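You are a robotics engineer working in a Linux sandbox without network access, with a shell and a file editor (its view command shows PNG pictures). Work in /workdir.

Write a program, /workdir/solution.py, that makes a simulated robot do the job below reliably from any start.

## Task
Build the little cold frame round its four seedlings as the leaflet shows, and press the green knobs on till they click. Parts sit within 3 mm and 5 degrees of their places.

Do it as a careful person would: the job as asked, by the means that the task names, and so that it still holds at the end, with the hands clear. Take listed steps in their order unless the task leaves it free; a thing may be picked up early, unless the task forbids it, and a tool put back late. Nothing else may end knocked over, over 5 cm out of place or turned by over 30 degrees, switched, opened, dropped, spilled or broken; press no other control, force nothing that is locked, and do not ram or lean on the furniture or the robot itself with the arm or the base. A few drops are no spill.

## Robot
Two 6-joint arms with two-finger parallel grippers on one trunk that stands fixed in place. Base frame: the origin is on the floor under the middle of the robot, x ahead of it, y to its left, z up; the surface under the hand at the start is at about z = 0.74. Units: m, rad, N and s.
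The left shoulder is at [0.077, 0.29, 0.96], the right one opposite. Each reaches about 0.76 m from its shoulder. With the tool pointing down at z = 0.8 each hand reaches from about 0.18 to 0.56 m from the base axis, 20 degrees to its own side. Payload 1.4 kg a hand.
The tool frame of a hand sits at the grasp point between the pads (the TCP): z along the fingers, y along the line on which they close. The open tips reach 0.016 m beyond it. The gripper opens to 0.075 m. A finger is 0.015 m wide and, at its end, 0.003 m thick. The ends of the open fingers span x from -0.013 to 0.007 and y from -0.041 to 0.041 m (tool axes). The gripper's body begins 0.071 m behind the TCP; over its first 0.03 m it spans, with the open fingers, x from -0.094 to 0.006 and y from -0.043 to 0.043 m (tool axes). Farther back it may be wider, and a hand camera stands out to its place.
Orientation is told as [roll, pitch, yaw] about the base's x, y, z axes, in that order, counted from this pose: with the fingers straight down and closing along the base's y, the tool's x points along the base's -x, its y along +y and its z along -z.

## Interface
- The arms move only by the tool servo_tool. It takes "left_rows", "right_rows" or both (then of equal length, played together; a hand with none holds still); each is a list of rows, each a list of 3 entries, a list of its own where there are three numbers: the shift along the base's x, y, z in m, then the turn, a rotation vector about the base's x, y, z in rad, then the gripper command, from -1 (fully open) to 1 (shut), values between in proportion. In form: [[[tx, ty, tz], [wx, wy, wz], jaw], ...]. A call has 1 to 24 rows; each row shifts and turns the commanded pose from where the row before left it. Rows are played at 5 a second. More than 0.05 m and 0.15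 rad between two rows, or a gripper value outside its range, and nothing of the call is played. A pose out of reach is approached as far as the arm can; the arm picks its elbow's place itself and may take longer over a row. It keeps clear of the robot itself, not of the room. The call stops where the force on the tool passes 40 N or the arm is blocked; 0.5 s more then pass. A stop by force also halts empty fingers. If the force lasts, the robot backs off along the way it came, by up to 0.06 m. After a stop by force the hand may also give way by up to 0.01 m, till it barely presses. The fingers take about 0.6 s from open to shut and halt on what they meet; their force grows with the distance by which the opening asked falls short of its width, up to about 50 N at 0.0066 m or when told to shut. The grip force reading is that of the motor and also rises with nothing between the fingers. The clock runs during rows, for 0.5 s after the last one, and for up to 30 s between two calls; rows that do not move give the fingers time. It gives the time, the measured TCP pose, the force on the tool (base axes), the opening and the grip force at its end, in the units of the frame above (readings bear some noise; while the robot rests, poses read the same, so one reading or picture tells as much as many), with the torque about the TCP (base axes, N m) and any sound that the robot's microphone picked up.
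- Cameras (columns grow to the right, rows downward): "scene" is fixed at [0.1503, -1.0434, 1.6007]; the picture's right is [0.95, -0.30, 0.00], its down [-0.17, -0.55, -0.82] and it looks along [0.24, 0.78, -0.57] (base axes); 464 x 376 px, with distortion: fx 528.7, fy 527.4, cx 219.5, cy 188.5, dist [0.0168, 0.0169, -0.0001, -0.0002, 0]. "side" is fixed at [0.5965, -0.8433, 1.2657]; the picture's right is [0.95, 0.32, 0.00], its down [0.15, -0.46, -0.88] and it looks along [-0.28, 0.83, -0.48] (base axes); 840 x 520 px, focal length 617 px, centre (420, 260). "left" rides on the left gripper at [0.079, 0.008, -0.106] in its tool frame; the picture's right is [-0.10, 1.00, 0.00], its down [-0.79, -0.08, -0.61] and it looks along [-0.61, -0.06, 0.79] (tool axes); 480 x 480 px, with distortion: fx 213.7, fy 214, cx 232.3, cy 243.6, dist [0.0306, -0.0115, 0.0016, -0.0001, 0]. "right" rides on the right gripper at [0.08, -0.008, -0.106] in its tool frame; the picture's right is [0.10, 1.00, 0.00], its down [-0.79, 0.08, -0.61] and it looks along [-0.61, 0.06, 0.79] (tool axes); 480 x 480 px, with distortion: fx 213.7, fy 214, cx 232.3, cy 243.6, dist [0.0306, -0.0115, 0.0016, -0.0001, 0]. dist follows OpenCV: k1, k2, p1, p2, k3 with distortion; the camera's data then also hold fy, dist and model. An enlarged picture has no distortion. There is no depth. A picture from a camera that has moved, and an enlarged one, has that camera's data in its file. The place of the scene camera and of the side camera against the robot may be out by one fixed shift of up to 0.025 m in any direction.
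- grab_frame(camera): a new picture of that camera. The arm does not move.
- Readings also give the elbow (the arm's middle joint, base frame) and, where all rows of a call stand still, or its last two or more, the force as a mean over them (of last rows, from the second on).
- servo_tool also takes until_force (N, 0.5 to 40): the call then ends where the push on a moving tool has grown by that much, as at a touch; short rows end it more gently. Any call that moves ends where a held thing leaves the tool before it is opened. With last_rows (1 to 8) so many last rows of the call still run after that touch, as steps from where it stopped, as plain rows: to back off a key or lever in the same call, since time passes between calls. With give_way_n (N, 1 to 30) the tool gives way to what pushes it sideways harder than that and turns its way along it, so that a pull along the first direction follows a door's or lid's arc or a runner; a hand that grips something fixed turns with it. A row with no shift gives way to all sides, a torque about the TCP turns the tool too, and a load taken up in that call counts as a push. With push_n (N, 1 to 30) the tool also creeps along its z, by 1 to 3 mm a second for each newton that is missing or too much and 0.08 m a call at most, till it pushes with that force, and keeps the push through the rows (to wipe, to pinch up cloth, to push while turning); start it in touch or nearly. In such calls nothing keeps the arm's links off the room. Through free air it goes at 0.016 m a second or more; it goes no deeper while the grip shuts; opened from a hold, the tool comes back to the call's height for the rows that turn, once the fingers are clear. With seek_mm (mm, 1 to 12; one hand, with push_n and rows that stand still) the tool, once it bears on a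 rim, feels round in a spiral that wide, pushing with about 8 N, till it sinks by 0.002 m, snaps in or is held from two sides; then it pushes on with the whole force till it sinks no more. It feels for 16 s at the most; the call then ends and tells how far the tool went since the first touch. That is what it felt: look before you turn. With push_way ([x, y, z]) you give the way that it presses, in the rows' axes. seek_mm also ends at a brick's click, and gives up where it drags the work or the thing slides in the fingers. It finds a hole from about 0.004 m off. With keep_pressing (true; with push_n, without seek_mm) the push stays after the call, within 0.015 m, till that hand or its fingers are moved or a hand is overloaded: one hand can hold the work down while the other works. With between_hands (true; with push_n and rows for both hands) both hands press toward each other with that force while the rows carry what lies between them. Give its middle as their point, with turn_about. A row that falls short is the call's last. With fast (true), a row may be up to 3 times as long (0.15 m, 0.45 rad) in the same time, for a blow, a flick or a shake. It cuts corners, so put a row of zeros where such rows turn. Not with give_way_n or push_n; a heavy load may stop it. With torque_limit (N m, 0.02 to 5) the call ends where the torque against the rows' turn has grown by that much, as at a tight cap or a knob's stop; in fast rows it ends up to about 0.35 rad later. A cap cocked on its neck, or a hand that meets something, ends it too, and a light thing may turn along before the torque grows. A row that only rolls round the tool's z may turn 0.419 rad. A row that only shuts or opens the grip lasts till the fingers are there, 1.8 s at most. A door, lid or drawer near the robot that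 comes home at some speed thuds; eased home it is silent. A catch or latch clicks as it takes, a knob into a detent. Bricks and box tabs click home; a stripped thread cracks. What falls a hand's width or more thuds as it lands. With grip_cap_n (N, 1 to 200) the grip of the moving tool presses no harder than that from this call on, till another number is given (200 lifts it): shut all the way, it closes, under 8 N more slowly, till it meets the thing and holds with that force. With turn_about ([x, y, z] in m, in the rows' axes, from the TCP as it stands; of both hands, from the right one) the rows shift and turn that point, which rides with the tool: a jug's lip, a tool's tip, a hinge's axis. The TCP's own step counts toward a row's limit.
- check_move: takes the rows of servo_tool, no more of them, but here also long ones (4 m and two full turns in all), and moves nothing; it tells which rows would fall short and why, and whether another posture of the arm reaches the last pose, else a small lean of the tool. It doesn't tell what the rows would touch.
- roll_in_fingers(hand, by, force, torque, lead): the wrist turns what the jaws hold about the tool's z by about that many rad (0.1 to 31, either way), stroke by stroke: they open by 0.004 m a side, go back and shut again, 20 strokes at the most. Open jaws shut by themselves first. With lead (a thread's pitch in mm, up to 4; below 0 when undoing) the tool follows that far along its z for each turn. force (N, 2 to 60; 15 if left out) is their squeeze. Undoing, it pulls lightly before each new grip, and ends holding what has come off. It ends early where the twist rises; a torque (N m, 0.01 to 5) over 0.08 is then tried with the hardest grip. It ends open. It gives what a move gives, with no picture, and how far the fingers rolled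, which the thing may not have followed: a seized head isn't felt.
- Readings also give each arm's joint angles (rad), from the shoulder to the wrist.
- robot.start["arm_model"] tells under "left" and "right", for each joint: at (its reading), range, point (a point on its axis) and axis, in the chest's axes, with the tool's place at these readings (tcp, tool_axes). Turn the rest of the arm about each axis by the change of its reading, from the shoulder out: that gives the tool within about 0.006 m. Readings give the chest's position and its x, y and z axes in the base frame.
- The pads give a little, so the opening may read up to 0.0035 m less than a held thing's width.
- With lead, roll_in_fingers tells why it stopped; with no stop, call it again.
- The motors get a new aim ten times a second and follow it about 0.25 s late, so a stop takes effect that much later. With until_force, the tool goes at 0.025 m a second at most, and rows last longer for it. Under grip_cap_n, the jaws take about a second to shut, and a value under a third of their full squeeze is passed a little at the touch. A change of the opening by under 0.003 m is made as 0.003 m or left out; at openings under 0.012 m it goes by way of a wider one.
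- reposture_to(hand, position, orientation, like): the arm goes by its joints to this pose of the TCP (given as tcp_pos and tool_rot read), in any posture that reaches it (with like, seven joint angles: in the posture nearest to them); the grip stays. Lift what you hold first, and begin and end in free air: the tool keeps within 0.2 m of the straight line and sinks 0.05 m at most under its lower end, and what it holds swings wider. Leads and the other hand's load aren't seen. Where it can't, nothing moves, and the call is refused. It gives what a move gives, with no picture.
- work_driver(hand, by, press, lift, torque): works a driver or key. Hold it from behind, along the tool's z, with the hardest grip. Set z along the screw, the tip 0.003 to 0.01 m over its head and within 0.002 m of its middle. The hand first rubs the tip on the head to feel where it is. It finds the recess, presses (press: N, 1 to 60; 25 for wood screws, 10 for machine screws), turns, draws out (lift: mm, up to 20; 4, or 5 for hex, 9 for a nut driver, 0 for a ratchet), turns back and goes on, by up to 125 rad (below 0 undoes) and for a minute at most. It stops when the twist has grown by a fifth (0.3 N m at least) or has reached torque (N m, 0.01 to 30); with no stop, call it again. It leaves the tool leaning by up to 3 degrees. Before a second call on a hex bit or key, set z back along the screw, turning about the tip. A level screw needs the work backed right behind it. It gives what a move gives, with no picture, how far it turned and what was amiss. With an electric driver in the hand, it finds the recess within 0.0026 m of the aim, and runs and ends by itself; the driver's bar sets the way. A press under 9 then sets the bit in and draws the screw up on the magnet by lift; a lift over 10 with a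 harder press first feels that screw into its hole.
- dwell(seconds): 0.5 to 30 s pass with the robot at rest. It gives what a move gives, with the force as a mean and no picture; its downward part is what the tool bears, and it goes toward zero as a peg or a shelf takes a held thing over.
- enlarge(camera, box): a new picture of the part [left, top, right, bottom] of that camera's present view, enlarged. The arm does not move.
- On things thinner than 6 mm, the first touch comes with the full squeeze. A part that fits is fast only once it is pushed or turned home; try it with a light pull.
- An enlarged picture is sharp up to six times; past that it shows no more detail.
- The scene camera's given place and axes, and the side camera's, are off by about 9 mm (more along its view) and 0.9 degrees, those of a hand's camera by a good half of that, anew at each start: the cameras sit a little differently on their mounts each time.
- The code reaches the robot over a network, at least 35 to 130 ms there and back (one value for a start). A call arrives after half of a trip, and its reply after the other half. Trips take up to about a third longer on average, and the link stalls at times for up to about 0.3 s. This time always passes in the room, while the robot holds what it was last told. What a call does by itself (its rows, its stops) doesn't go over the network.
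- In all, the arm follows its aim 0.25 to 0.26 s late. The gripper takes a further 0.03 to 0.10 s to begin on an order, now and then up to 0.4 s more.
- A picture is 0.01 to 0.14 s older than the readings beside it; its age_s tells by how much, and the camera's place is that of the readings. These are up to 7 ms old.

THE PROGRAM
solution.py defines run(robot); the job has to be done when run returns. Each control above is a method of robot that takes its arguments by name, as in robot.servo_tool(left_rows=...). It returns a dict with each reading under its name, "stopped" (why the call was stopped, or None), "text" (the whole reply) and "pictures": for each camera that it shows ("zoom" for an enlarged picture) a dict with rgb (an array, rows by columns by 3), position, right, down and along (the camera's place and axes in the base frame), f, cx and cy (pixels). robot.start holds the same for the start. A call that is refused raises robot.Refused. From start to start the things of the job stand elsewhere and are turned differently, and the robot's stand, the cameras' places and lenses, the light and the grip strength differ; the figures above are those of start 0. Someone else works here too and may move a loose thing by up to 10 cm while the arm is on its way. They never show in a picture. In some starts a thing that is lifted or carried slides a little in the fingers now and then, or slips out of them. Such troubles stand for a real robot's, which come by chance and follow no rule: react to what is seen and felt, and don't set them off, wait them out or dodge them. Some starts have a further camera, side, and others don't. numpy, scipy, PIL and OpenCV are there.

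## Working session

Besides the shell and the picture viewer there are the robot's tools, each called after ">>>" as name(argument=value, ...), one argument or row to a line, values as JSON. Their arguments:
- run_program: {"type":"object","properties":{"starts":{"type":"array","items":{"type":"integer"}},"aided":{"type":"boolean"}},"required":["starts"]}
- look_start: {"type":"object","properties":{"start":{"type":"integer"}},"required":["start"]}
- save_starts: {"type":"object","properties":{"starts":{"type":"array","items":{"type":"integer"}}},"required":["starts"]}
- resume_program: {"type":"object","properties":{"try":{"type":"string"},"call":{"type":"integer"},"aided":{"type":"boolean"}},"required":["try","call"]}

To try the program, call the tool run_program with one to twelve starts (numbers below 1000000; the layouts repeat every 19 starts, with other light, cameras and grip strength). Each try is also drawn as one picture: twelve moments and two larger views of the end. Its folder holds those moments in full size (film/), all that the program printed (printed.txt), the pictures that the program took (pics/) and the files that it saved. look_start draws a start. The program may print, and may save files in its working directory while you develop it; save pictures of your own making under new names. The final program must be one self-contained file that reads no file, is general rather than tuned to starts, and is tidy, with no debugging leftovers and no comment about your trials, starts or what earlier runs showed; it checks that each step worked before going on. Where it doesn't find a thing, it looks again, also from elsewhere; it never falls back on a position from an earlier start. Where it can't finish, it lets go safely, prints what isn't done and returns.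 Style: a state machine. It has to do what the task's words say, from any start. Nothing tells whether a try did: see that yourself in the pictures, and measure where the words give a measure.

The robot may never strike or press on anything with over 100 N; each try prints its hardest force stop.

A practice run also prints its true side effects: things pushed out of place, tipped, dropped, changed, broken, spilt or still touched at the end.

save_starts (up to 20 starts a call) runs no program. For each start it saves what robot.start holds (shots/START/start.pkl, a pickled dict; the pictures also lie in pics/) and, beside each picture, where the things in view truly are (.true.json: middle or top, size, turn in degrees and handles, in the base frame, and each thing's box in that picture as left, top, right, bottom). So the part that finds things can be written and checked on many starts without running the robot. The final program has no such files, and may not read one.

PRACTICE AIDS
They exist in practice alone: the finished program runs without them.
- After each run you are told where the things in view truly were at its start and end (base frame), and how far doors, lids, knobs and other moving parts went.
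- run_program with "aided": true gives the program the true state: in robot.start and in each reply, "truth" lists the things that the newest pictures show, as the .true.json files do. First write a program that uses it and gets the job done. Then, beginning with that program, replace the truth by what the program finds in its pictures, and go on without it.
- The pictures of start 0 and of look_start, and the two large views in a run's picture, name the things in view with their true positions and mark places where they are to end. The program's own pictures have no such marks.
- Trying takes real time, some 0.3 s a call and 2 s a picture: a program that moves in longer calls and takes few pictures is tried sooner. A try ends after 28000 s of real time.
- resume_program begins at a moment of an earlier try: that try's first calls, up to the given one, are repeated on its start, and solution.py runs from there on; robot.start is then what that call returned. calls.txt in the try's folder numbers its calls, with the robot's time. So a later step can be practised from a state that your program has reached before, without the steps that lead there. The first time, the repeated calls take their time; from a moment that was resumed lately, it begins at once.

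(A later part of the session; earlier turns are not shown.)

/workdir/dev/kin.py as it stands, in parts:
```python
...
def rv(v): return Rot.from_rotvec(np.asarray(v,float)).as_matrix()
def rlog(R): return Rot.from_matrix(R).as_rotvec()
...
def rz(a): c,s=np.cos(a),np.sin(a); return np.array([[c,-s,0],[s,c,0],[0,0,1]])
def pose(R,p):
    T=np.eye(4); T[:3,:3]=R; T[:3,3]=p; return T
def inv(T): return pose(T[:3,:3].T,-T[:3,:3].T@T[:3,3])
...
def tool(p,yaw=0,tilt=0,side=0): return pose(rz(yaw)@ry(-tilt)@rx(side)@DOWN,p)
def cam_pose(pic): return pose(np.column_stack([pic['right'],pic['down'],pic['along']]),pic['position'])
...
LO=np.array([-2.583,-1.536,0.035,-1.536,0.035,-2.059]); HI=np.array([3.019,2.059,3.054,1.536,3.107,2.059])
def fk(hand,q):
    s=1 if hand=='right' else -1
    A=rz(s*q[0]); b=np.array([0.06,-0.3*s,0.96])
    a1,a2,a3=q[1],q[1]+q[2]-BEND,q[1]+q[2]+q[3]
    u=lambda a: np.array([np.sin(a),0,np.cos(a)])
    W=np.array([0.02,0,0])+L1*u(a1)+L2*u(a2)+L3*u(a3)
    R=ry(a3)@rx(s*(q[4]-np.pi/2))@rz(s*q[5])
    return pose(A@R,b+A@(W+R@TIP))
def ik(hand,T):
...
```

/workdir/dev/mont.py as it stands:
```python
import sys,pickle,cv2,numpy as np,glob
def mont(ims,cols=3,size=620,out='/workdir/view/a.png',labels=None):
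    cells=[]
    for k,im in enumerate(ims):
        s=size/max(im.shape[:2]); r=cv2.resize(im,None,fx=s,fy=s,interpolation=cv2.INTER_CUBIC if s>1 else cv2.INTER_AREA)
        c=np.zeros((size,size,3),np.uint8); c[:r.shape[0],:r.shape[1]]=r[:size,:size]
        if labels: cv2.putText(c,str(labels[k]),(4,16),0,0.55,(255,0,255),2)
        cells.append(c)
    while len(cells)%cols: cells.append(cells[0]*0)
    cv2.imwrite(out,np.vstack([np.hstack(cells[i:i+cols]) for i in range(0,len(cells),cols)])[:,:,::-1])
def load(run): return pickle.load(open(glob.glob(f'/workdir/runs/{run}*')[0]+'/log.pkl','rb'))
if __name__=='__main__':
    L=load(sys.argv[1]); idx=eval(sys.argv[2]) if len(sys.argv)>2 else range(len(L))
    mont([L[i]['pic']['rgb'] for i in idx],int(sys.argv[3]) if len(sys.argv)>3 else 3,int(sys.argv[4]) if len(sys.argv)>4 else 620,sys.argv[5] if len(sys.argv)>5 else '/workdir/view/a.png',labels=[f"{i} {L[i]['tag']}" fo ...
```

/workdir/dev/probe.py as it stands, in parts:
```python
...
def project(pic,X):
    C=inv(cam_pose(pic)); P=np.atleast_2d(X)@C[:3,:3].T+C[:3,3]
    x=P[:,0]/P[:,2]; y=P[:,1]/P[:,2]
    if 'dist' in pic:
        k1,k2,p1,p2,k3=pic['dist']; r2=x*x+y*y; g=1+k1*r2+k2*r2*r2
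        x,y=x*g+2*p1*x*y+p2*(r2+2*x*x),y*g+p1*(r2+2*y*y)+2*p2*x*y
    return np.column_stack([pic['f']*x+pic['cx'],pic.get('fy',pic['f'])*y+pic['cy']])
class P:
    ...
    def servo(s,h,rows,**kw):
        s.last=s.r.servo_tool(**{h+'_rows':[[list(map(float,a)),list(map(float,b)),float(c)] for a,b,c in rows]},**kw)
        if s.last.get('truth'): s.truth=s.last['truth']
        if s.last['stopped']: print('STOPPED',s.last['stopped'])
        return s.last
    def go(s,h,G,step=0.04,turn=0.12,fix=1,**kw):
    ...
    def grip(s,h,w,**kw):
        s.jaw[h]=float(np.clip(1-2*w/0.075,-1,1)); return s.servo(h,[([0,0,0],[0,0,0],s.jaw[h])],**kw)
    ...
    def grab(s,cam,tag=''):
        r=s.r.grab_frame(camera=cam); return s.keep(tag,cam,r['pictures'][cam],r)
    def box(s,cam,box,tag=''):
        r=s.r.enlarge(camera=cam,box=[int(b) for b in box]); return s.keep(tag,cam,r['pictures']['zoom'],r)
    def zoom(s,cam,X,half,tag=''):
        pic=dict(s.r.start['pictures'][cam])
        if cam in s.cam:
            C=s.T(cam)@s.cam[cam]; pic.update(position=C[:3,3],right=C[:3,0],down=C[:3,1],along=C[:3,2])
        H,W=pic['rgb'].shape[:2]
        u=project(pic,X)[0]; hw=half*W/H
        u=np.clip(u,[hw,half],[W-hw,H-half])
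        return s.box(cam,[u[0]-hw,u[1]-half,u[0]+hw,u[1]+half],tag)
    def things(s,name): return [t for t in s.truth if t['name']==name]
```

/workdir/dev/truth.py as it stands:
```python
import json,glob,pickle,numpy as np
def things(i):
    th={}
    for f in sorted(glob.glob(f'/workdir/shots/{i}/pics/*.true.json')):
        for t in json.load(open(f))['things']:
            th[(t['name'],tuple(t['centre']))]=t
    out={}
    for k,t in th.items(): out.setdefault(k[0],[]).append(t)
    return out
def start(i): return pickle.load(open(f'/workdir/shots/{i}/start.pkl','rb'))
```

View /workdir/view/a.png

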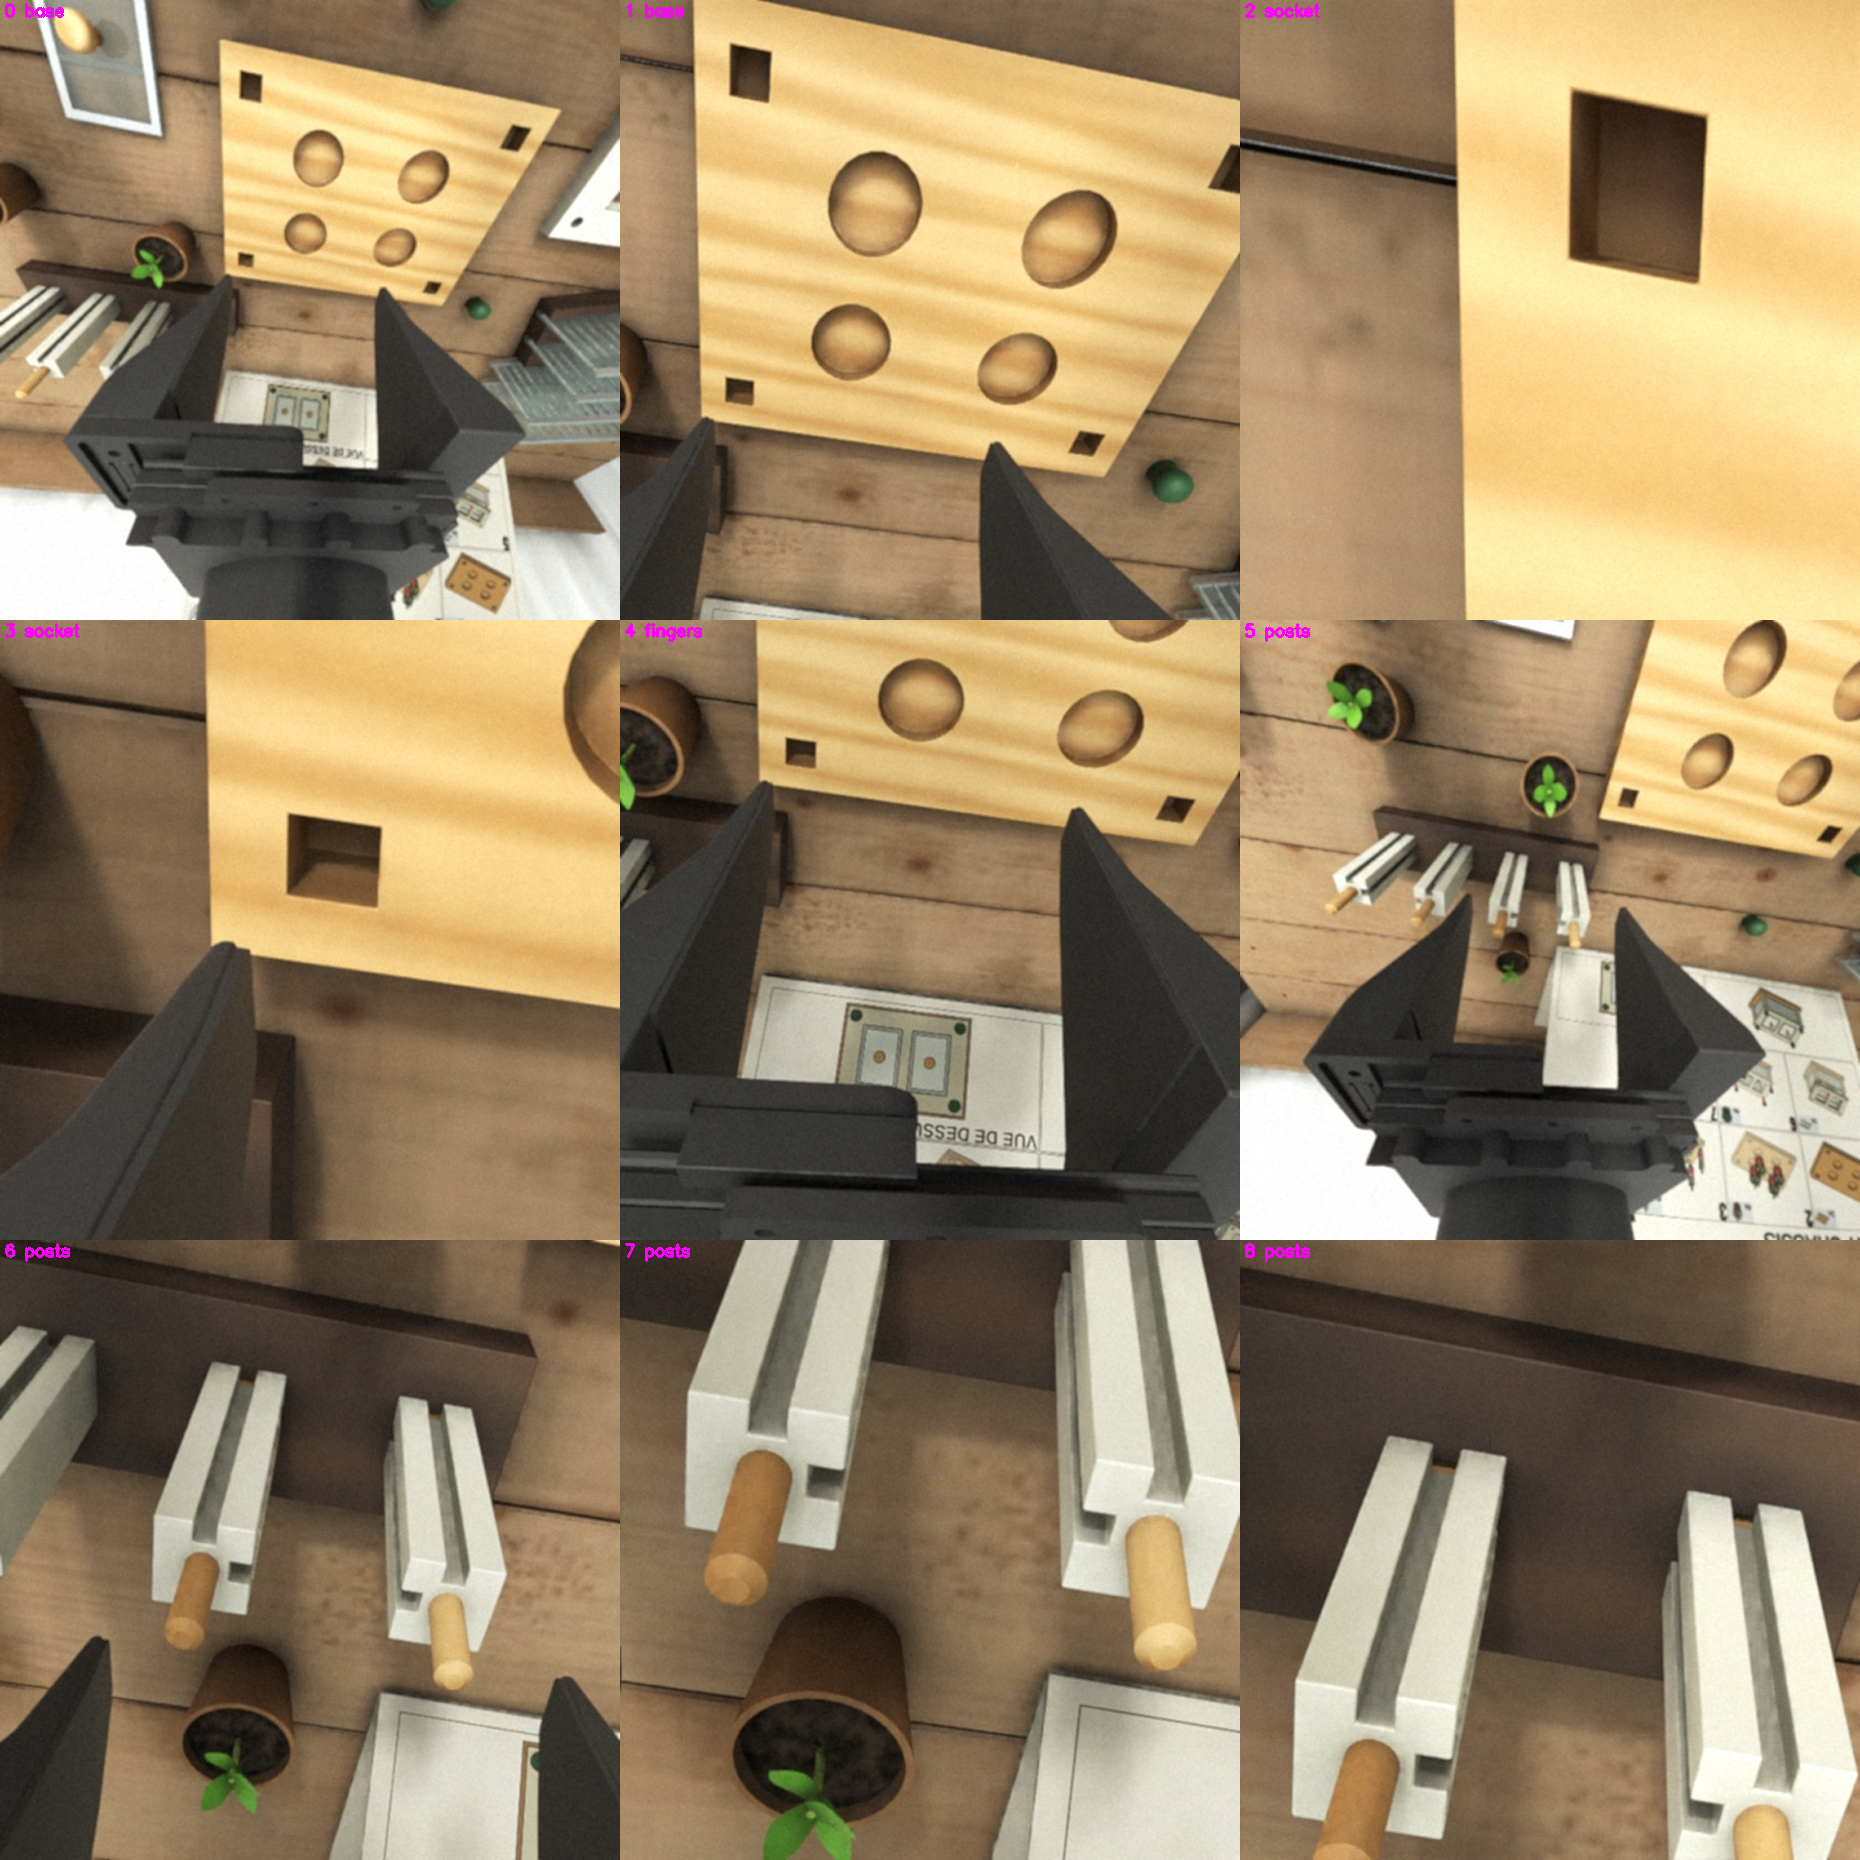

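View /workdir/view/b.png

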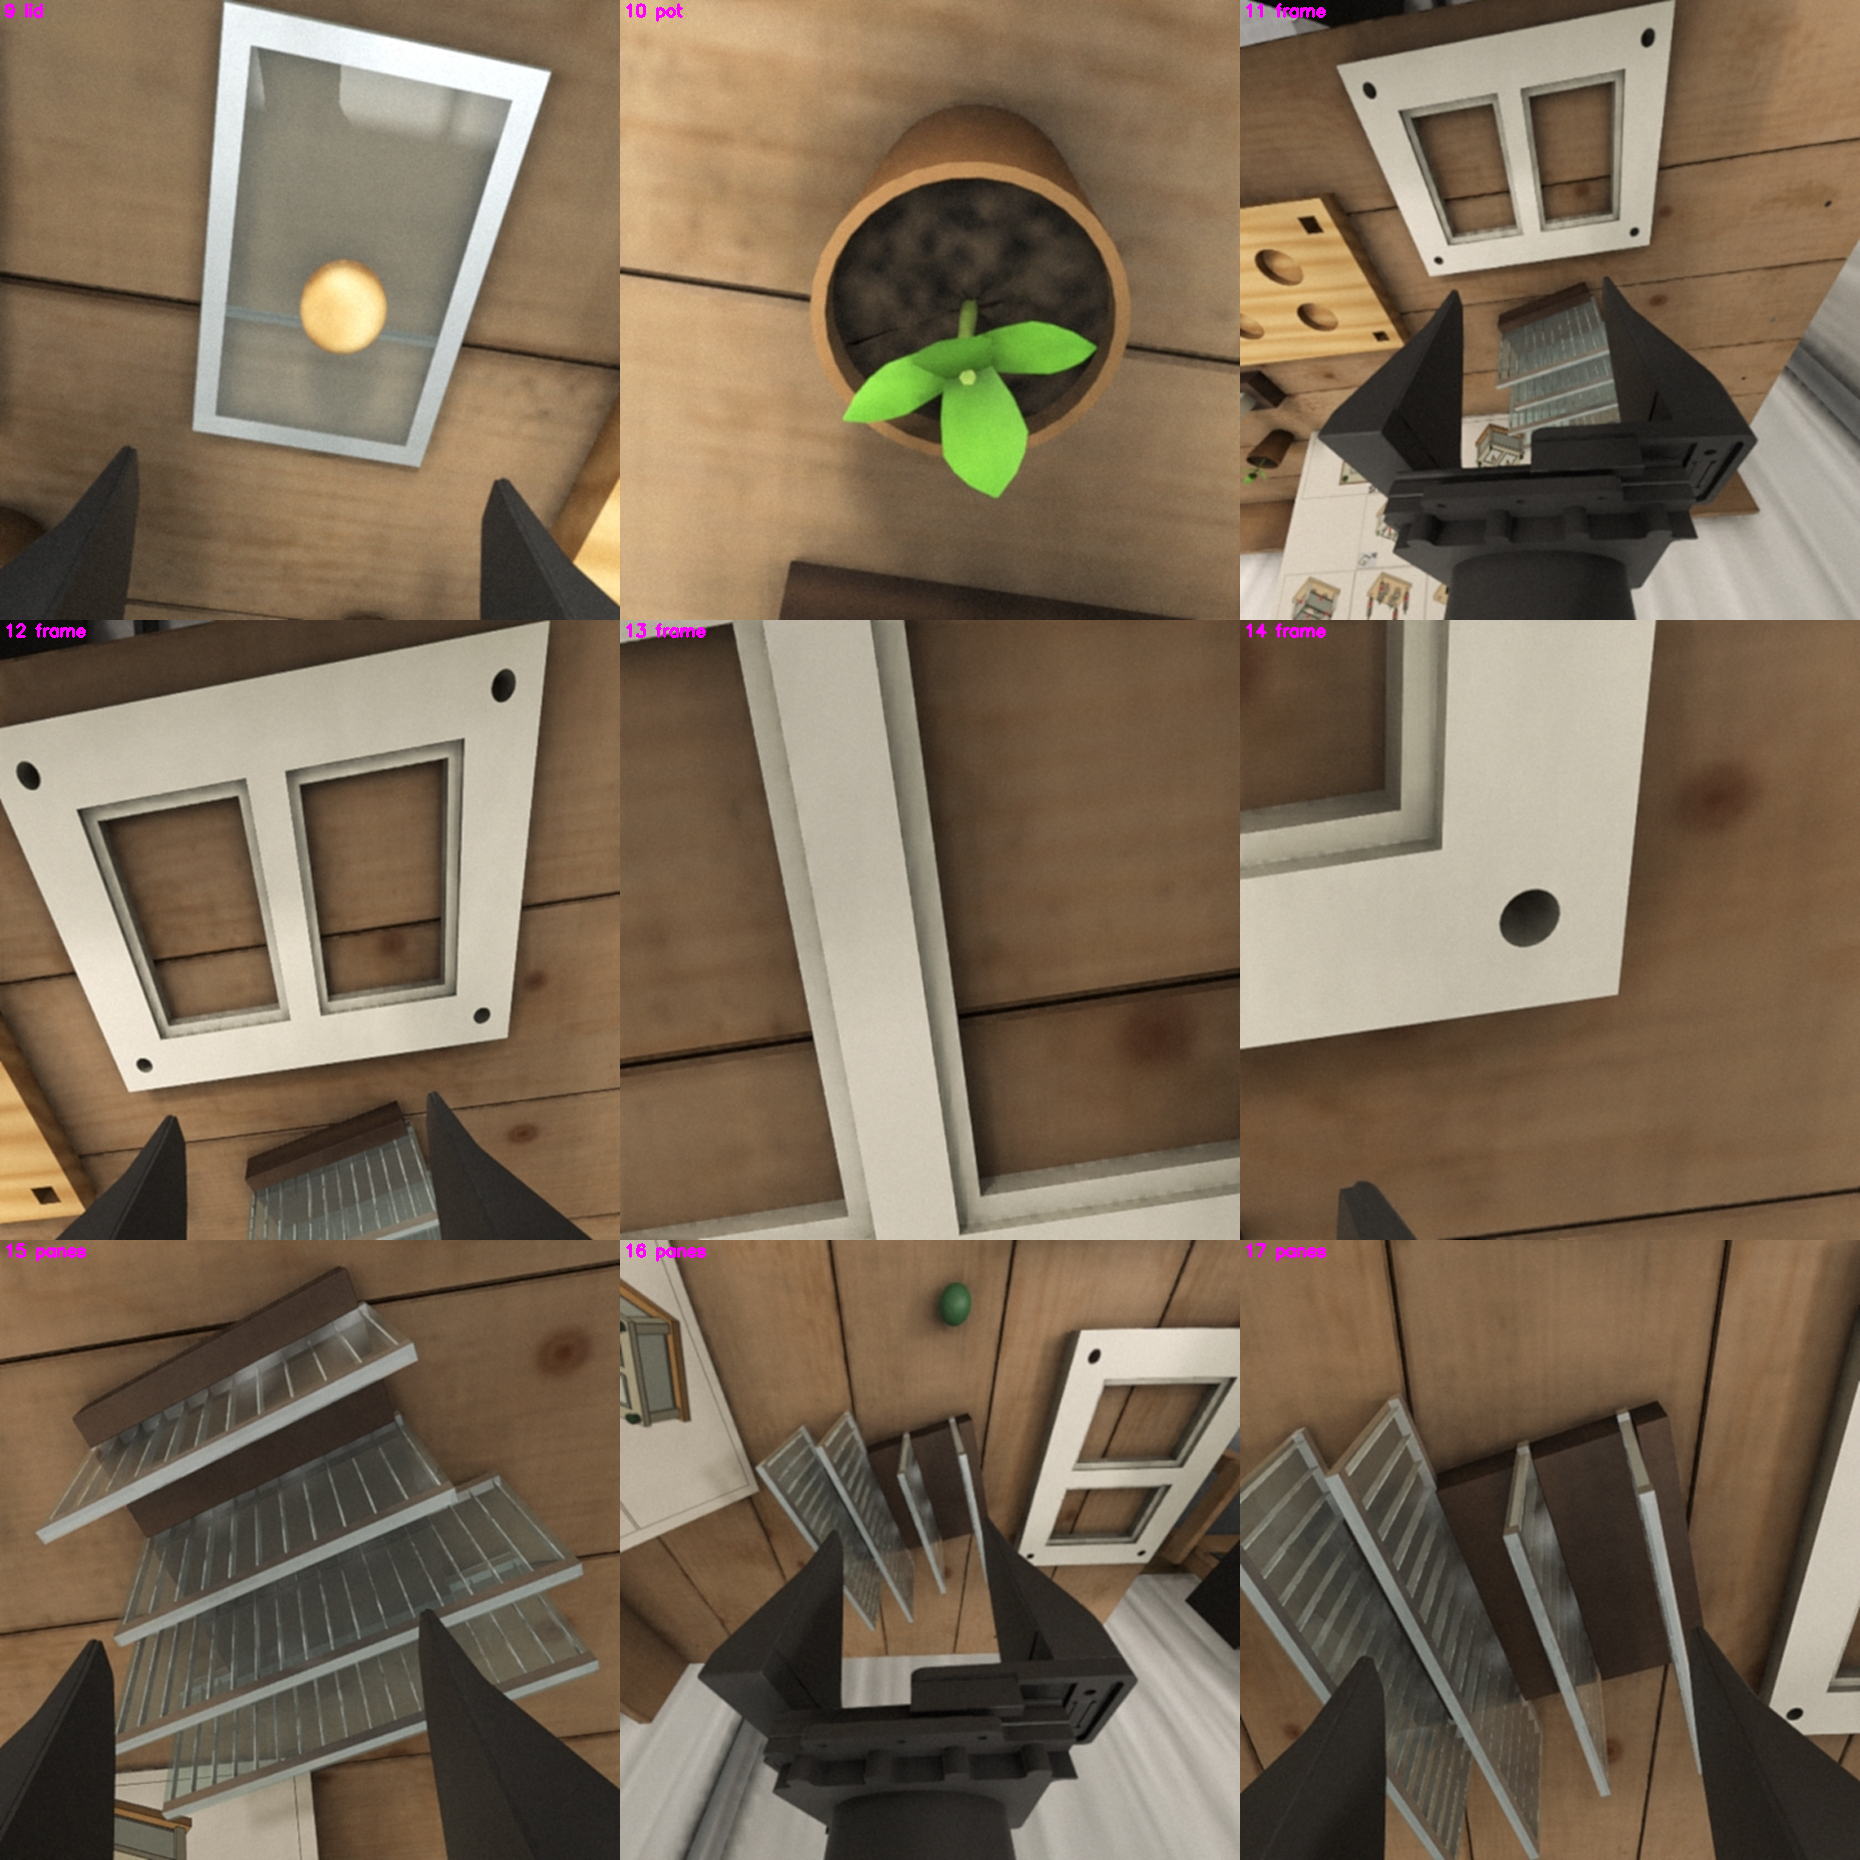

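View /workdir/view/c.png

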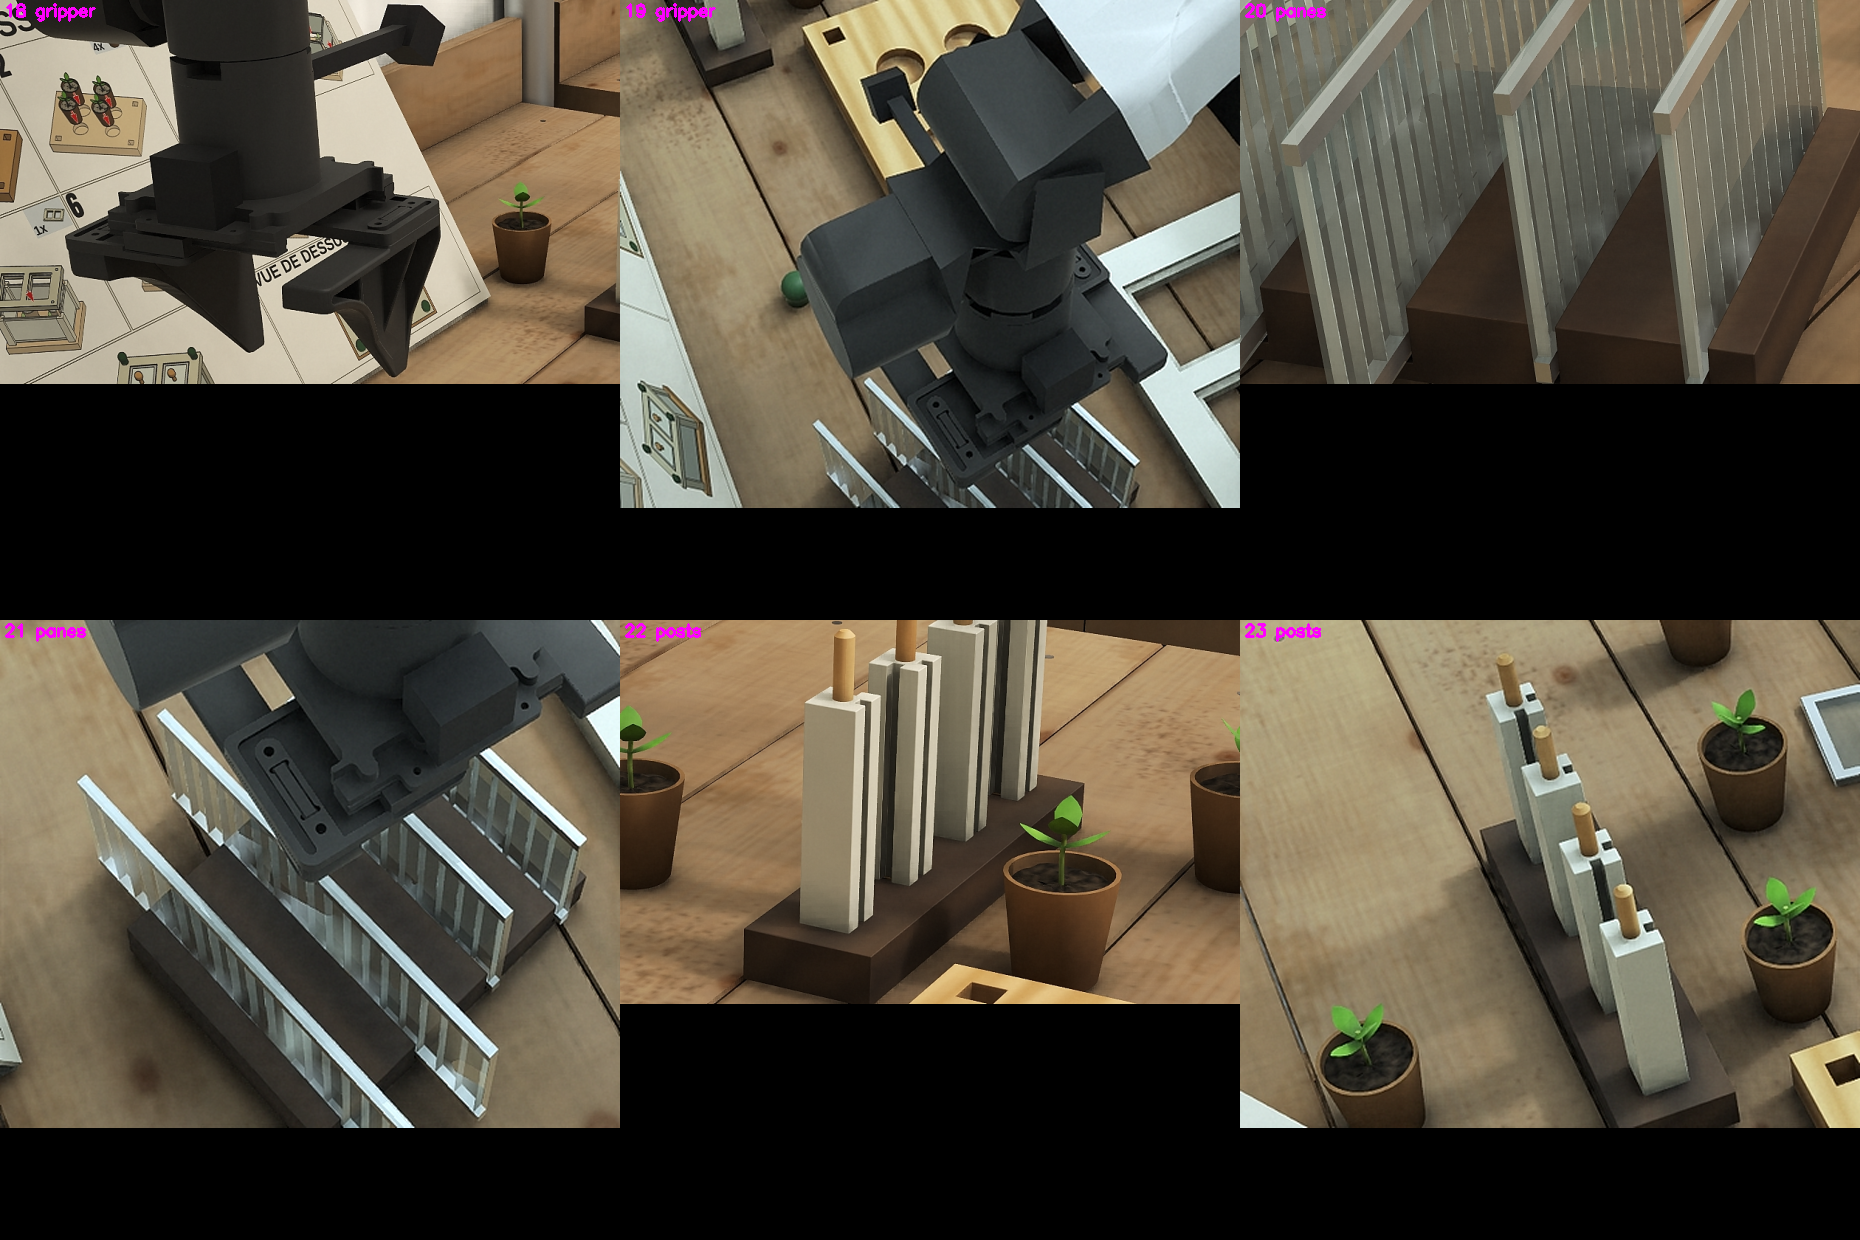

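```bash
cd /workdir; cat > solution.py <<'EOF'
import sys; sys.path.insert(0,'/workdir/dev')
from probe import *
def run(robot):
    p=P(robot); t0=time.time(); rng=np.random.default_rng(int(1e4*robot.start['left_tcp_pos'][0]))
    b=p.things('frame base')[0]; B=pose(rz(np.radians(b['yaw'])),np.array(b['centre'])+[0,0,0.011])
    corners=np.array([B[:3,:3]@[x,y,0]+B[:3,3] for x in(-.115,.115) for y in(-.085,.085)])
    home={'left':tool([0.25,0.45,1.0],yaw=0.6),'right':tool([0.25,-0.45,1.0],yaw=-0.6)}
    for h in home: p.go(h,home[h],fix=0)
    for h in home:
        n=0
        while n<22:
            G=tool(B[:3,3]+rng.uniform([-.2,-.25,.17],[.15,.25,.28]),yaw=rng.uniform(-2.2,2.2),tilt=rng.uniform(-.3,.6),side=rng.uniform(-.4,.4))
            q,m=ik(h,G)
            if m<0.005 or (q<LO+.08).any() or (q>HI-.08).any(): continue
            C=G@p.cam[h]
            if C[2,3]<0.95: continue
            pic=dict(robot.start['pictures'][h]); pic.update(position=C[:3,3],right=C[:3,0],down=C[:3,1],along=C[:3,2])
            u=project(pic,corners)
            if u.min()<15 or u[:,0].max()>465 or u[:,1].max()>290 or u[:,1].mean()>225: continue
            q0=p.q(h); N=int(max(abs(q-q0).max()/0.1,1))+1; rows=[]; T=p.T(h)
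            path=[fk(h,q0+(q-q0)*k/N) for k in range(1,N+1)]
            if min(min(X[2,3],(X@p.cam[h])[2,3]) for X in path)<0.92: continue
            for X in path:
                d=X[:3,3]-T[:3,3]; w=rlog(X[:3,:3]@T[:3,:3].T); k=int(max(np.linalg.norm(d)/.048,np.linalg.norm(w)/.145))+1
                rows+=[(d/k,w/k,-1)]*k; T=X
            for i in range(0,len(rows),24): p.servo(h,rows[i:i+24])
            n+=1
            c=(u.min(0)+u.max(0))/2; half=min((u.max(0)-u.min(0)).max()/2+25,240); c=np.clip(c,half,480-half)
            p.box(h,[*(c-half),*(c+half)],'cal')
            if n%6==0: p.grab(h,'calfull')
        p.go(h,home[h],fix=0)
    print('t',time.time()-t0)
    p.grab('scene'); p.zoom('scene',B[:3,3],70,'base'); p.zoom('side',B[:3,3],90,'base')
    # push tests with shut fingers
    def push(h,X,d,n,tilt=0.0,yaw=0):
        p.grip(h,0); X=np.array(X,float)
        print(p.go(h,tool([X[0],X[1],0.93],tilt=tilt,yaw=yaw))); print(p.go(h,tool(X,tilt=tilt,yaw=yaw),step=0.02))
        p.grab(h,'push')
        for k in range(n):
            r=p.servo(h,[(np.array(d)/2,[0,0,0],1)]*2,until_force=20); print(r[h+'_tcp_pos'],r[h+'_wrist_force'],r['stopped'])
            if r['stopped']: break
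        p.grab(h,'pushed')
        T=p.T(h); T[:3,3]-=np.array(d)*1.5; p.go(h,T,fix=0); T[2,3]=0.96; p.go(h,T,fix=0); p.go(h,home[h],fix=0)
    if abs(B[0,3]-0.388)<0.002:
        push('left',[0.388,0.105,0.768],[0,-0.01,0],10)
        push('left',[0.46,0.385,0.768],[0,-0.01,0],10)
    else:
        push('right',[0.49,-0.40,0.77],[0,0.01,0],12,tilt=0.2)
EOF
```

```text
(no output)
```

>>> run_program(
  starts=[6,7],
  aided=true,
)

```text
start 6: the program ran to its end; ended at 225 s after 149 calls; force stops 0; side effects: none; picture: runs/006_start6/film.png
truly, at the start (base frame, m): frame base middle [0.388, -0.001, 0.751], turned 0.0 degrees; potted seedling middle [0.213, -0.123, 0.776], turned -90.0 degrees; potted seedling middle [0.268, -0.198, 0.776], turned -28.0 degrees; potted seedling middle [0.337, -0.159, 0.776], turned 89.0 degrees; potted seedling middle [0.377, -0.404, 0.776], turned -131.0 degrees; corner post middle [0.502, -0.158, 0.814], turned -167.0 degrees; corner post middle [0.514, -0.213, 0.814], turned 103.0 degrees; corner post middle [0.527, -0.267, 0.814], turned -167.0 degrees; corner post middle [0.539, -0.322, 0.814], turned 103.0 degrees; short pane middle [0.436, 0.29, 0.791], turned -101.0 degrees; short pane middle [0.476, 0.283, 0.791], turned -101.0 degrees; long pane middle [0.515, 0.275, 0.791], turned -101.0 degrees; long pane middle [0.554, 0.268, 0.791], turned -101.0 degrees; top frame middle [0.275, 0.28, 0.748], turned -90.0 degrees; frame lid middle [0.226, -0.394, 0.755], turned -163.0 degrees; frame lid middle [0.386, -0.261, 0.755], turned -67.0 degrees
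truly, at the end (base frame, m): frame base middle [0.385, -0.06, 0.751], turned 1.0 degrees; potted seedling middle [0.213, -0.123, 0.776], turned -90.0 degrees; potted seedling middle [0.268, -0.198, 0.776], turned -28.0 degrees; potted seedling middle [0.337, -0.165, 0.776], turned 89.0 degrees; potted seedling middle [0.377, -0.404, 0.776], turned -131.0 degrees; corner post middle [0.505, -0.169, 0.814], turned -168.0 degrees; corner post middle [0.517, -0.224, 0.814], turned 102.0 degrees; corner post middle [0.529, -0.278, 0.814], turned -168.0 degrees; corner post middle [0.541, -0.333, 0.814], turned 102.0 degrees; short pane middle [0.448, 0.233, 0.791], turned -88.0 degrees; short pane middle [0.489, 0.198, 0.791], turned -88.0 degrees; long pane middle [0.529, 0.181, 0.791], turned -88.0 degrees; long pane middle [0.567, 0.237, 0.791], turned -88.0 degrees; top frame middle [0.275, 0.28, 0.748], turned -90.0 degrees; frame lid middle [0.226, -0.394, 0.755], turned -163.0 degrees; frame lid middle [0.386, -0.261, 0.755], turned -67.0 degrees
t 169.0785562992096
[ 0.0006 -0.0009  0.      0.002   0.002  -0.002 ]
[-0.0014  0.     -0.0022  0.003   0.003   0.011 ]
[0.3891, 0.0953, 0.7672] [-1.7, 1.0, -0.3] None
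[0.389, 0.0862, 0.7673] [-1.8, 0.2, 0.2] None
[0.389, 0.0786, 0.7671] [-1.1, 3.4, 0.6] None
[0.3873, 0.0714, 0.7673] [-1.9, 2.7, 2.0] None
[0.3865, 0.0638, 0.7674] [-0.9, 3.3, 1.5] None
[0.3869, 0.0537, 0.7684] [-0.7, 2.4, 1.3] None
[0.3866, 0.0455, 0.768] [-0.6, 4.2, 2.1] None
[0.3859, 0.0355, 0.7678] [-1.0, 3.5, 2.8] None
[0.3858, 0.0279, 0.7686] [-2.4, 4.1, 2.3] None
[0.3852, 0.0181, 0.7688] [-2.4, 4.4, 1.1] None
[-0.0008  0.0003 -0.0026 -0.003   0.007  -0.006 ]
[-0.0015 -0.0008 -0.0033  0.     -0.002   0.    ]
[0.4582, 0.375, 0.765] [1.5, 0.2, -0.6] None
[0.4592, 0.3657, 0.7654] [1.4, 1.1, -0.7] None
[0.4581, 0.356, 0.7651] [2.6, 0.7, -1.3] None
[0.4581, 0.3461, 0.7647] [2.1, 1.0, 0.5] None
[0.4576, 0.3384, 0.765] [1.5, 0.3, 0.3] None
[0.4586, 0.3292, 0.7655] [1.8, 1.8, 0.3] None
[0.4576, 0.3204, 0.7653] [0.4, 2.3, -0.4] None
[0.4569, 0.31, 0.7649] [-3.0, 1.6, 1.5] None
[0.4571, 0.2988, 0.7655] [-1.0, 1.2, -0.7] None
[0.4584, 0.2891, 0.7659] [0.3, 1.7, 1.3] None

start 7: the program ran to its end; ended at 183 s after 125 calls; force stops 0; side effects: none; picture: runs/006_start7/film.png
truly, at the start (base frame, m): frame base middle [0.357, 0.051, 0.751], turned -84.0 degrees; potted seedling middle [0.224, -0.137, 0.776], turned 93.0 degrees; potted seedling middle [0.662, -0.294, 0.776], turned -33.0 degrees; potted seedling middle [0.393, -0.26, 0.776], turned -38.0 degrees; potted seedling middle [0.35, -0.405, 0.776], turned 34.0 degrees; corner post middle [0.502, -0.137, 0.814], turned 177.0 degrees; corner post middle [0.499, -0.193, 0.814], turned 87.0 degrees; corner post middle [0.496, -0.249, 0.814], turned 177.0 degrees; corner post middle [0.494, -0.305, 0.814], turned 87.0 degrees; short pane middle [0.434, 0.313, 0.791], turned -95.0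 degrees; short pane middle [0.474, 0.31, 0.791], turned -95.0 degrees; long pane middle [0.514, 0.306, 0.791], turned -95.0 degrees; long pane middle [0.554, 0.303, 0.791], turned -95.0 degrees; top frame middle [0.298, 0.351, 0.748], turned -96.0 degrees; frame lid middle [0.363, -0.15, 0.755], turned -53.0 degrees; frame lid middle [0.261, -0.294, 0.755], turned -109.0 degrees
truly, at the end (base frame, m): frame base middle [0.357, 0.051, 0.751], turned -84.0 degrees; potted seedling middle [0.224, -0.137, 0.776], turned 93.0 degrees; potted seedling middle [0.662, -0.294, 0.776], turned -33.0 degrees; potted seedling middle [0.393, -0.26, 0.776], turned -38.0 degrees; potted seedling middle [0.35, -0.405, 0.776], turned 34.0 degrees; corner post middle [0.499, -0.085, 0.814], turned 178.0 degrees; corner post middle [0.497, -0.141, 0.814], turned 89.0 degrees; corner post middle [0.496, -0.196, 0.814], turned 179.0 degrees; corner post middle [0.495, -0.251, 0.814], turned 89.0 degrees; short pane middle [0.434, 0.313, 0.791], turned -95.0 degrees; short pane middle [0.474, 0.31, 0.791], turned -95.0 degrees; long pane middle [0.514, 0.306, 0.791], turned -95.0 degrees; long pane middle [0.554, 0.303, 0.791], turned -95.0 degrees; top frame middle [0.298, 0.351, 0.748], turned -96.0 degrees; frame lid middle [0.363, -0.15, 0.755], turned -53.0 degrees; frame lid middle [0.261, -0.294, 0.755], turned -109.0 degrees
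t 151.39733862876892
[-0.0013 -0.0002 -0.0019  0.0039  0.006   0.0028]
[ 0.0003  0.     -0.0008  0.     -0.002   0.    ]
[0.4895, -0.3898, 0.7676] [1.3, 0.4, -0.3] None
[0.4894, -0.38, 0.766] [2.9, -0.3, -1.2] None
[0.4896, -0.3698, 0.7658] [2.1, -1.0, -0.4] None
[0.4892, -0.3601, 0.7662] [0.8, -0.3, -0.9] None
[0.4895, -0.3496, 0.7666] [1.3, -0.1, 0.1] None
[0.4899, -0.3397, 0.7662] [2.3, 0.2, -0.3] None
[0.4909, -0.3327, 0.7668] [1.8, -1.5, 0.2] None
[0.4906, -0.3222, 0.7673] [2.8, -1.5, -1.4] None
[0.4904, -0.3116, 0.7672] [-1.1, -2.5, 0.8] None
[0.4907, -0.3013, 0.7676] [0.8, -1.0, 0.2] None
[0.4909, -0.2922, 0.7678] [1.3, -1.6, 0.3] None
[0.4906, -0.2815, 0.7673] [0.2, -1.6, 0.6] None
```

View /workdir/runs/006_start6/film.png

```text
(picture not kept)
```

```bash
cd /workdir
cd dev; cat > trk0.py <<'EOF'
from kin import *
import cv2
class View:
    def __init__(s,pic,T=None):
        s.rgb=pic['rgb'].astype(np.float32); s.f=pic['f']; s.fy=pic.get('fy',pic['f']); s.c=np.array([pic['cx'],pic['cy']]); s.dist=pic.get('dist')
        T0=cam_pose(pic); U,_,V=np.linalg.svd(T0[:3,:3]); T0[:3,:3]=U@V
        s.T=T0 if T is None else T; s.H,s.W=s.rgb.shape[:2]
    def px(s,P):
        z=np.maximum(P[...,2],1e-3); x=P[...,0]/z; y=P[...,1]/z
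        if s.dist is not None:
            k1,k2,p1,p2,k3=s.dist; r2=np.minimum(x*x+y*y,3); g=1+k1*r2+k2*r2*r2
            x,y=x*g+2*p1*x*y+p2*(r2+2*x*x),y*g+p1*(r2+2*y*y)+2*p2*x*y
        return np.stack([s.f*x+s.c[0],s.fy*y+s.c[1]],-1)
    def sample(s,uv,img=None):
        img=s.rgb if img is None else img
        sh=uv.shape[:-1]; m=uv.reshape(sh[0],-1,2).astype(np.float32)
        return cv2.remap(img,m[...,0],m[...,1],cv2.INTER_LINEAR,borderMode=cv2.BORDER_REPLICATE).reshape(*sh,-1)
def tf(T,X): return X@T[:3,:3].T+T[:3,3]
def loop(pts,step):
    pts=np.array(pts,float); X=[];D=[]
    for a,b in zip(pts,np.roll(pts,-1,0)):
        L=np.linalg.norm(b-a); n=max(1,int(L/step)); t=(np.arange(n)+.5)/n
        t=.5+(t-.5)*max(0,1-0.001/L)
        X.append(a+t[:,None]*(b-a)); D.append(np.tile((b-a)/L,(n,1)))
    return np.vstack(X),np.vstack(D)
def rect(cx,cy,z,w,h,step,flip=False):
    p=[[cx-w/2,cy-h/2,z],[cx+w/2,cy-h/2,z],[cx+w/2,cy+h/2,z],[cx-w/2,cy+h/2,z]]
    return loop(p[::-1] if flip else p,step)
def circ(cx,cy,z,r,n,flip=False):
    a=np.arange(n)*2*np.pi/n
    return np.c_[cx+r*np.cos(a),cy+r*np.sin(a),a*0+z],np.c_[-np.sin(a),np.cos(a),a*0]*(-1 if flip else 1)
def join(parts): return np.vstack([p[0] for p in parts]),np.vstack([p[1] for p in parts]),np.concatenate([[k]*len(p[0]) for k,p in enumerate(parts)])
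def geom(v,M,X,D):
    P=tf(M,X); u=v.px(P); t=v.px(P+1e-4*D@M[:3,:3].T)-u; t/=np.linalg.norm(t,axis=1,keepdims=True)+1e-12
    return P,u,t,np.c_[t[:,1],-t[:,0]]
def edges(v,u,t,n,R,pol=1):
    o=np.arange(-R-1,R+1.01,0.5); taps=np.array([-2,-1,0,1,2.])
    g=v.sample(u[:,None,None]+o[None,:,None,None]*n[:,None,None]+taps[None,None,:,None]*t[:,None,None]).mean(2)
    d=(g[:,2:]-g[:,:-2]); m=np.linalg.norm(d,axis=2)/np.sqrt(3); o=o[1:-1]
    if pol: m=m*(d.sum(2)>0)
    m=cv2.GaussianBlur(m,(5,1),1.0)
    pk=(m[:,1:-1]>m[:,:-2])&(m[:,1:-1]>=m[:,2:])
    sub=0.25*(m[:,:-2]-m[:,2:])/np.minimum(m[:,:-2]-2*m[:,1:-1]+m[:,2:],-1e-6)
    return o[1:-1]+sub*pk,m[:,1:-1]*pk
def delta(x): return pose(rv(x[3:]),x[:3])
def refine(v,M,X,D,radii=(8,4,2,2),pol=1,mask=None):
    for R in radii:
        P,u,t,n=geom(v,M,X,D); off,st=edges(v,u,t,n,R,pol)
        k=(st*np.exp(-.5*(off/R)**2)).argmax(1); i=np.arange(len(k)); off=off[i,k]; st=st[i,k]
        ok=(st>4)&(u>3).all(1)&(u[:,0]<v.W-4)&(u[:,1]<v.H-4)
        if mask is not None: ok&=mask(P)
        tgt=u+off[:,None]*n
        for it in range(4):
            u=v.px(tf(M,X)); r=((tgt-u)*n).sum(1)
            J=np.stack([((v.px(tf(M@delta(1e-5*e),X))-u)*n).sum(1)/1e-5 for e in np.eye(6)],1)
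            w=ok/(1+(r/(R/(3+2*it)))**2)**2
            M=M@delta(np.linalg.solve(J.T@(J*w[:,None])+np.diag([1e3]*3+[1e2]*3),J.T@(w*r)))
    return M,r,ok,n,P
def coarse(v,M,X,D,shift=40,rolls=np.arange(-.1,.11,.025)):
    g=cv2.GaussianBlur(v.rgb.mean(2),(0,0),2); G=np.dstack([cv2.Sobel(g,-1,1,0)/8,cv2.Sobel(g,-1,0,1)/8]); best=(-1,M)
    c=M[:3,3]/np.linalg.norm(M[:3,3]); e1=np.cross([0,1,0],c); e2=np.cross(c,e1); e1/=np.linalg.norm(e1); e2/=np.linalg.norm(e2)
    s=np.arange(-shift,shift+1,3)/v.f*c[2]**2
    Rs=np.array([rv(a*e1+b*e2) for a in s for b in s])
    for ro in rolls:
        M1=pose(rv(c*ro),[0,0,0])@M; P,u,t,n=geom(v,M1,X,D)
        uu=v.px(np.einsum('hij,nj->hni',Rs,P)); sc=np.clip((v.sample(uu,G)*n).sum(2),0,8).mean(1); k=sc.argmax()
        if sc[k]>best[0]: best=(sc[k],pose(Rs[k],[0,0,0])@M1)
    return best[1]
def draw(v,items,scale=2):
    im=cv2.resize(v.rgb.astype(np.uint8),None,fx=scale,fy=scale,interpolation=cv2.INTER_CUBIC)
    for M,X in items:
        for p in v.px(tf(M,X)): cv2.circle(im,tuple(np.clip((p+.5)*scale*8-4,-1e5,1e5).astype(int)),8,(255,0,255),-1,cv2.LINE_AA,3)
    return im
def rectify(v,M,x0,x1,y0,y1,res,z=0):
    xs=np.arange(x0,x1,res); ys=np.arange(y1,y0,-res); g=np.stack(np.meshgrid(xs,ys),-1); g=np.dstack([g,g[...,0]*0+z])
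    return v.sample(v.px(tf(M,g))).astype(np.uint8)
EOF
cat > m_base.py <<'EOF'
from trk0 import *; from mont import *
np.set_printoptions(precision=4,suppress=True,linewidth=160)
L=load('005'); B=pose(rz(np.radians(-91)),[0.355,0.015,0.762])
v=View(L[0]['pic']); X,D,g=join([rect(0,0,0,.23,.17,.004)])
M=coarse(v,inv(v.T)@B,X,D); M,r,ok,n,P=refine(v,M,X,D,(12,8,4,2,2))
print(np.median(abs(r[ok])),ok.mean()); E=inv(v.T)@B@inv(M); print(E[:3,3],np.degrees(rlog(E[:3,:3])))
im=rectify(v,M,-.125,.125,-.095,.095,.00025)
for k in range(-12,13):
    cv2.line(im,(500+40*k,0),(500+40*k,760),(0,0,255),1); cv2.line(im,(0,380+40*k),(1000,380+40*k),(0,0,255),1)
cv2.imwrite('../view/a.png',im[:,:,::-1])
EOF
python3 m_base.py
```

```text
0.05776559688195409 0.9848484848484849
[-0.0037 -0.0008  0.0044] [-1.6843  0.1902 -2.6294]
```

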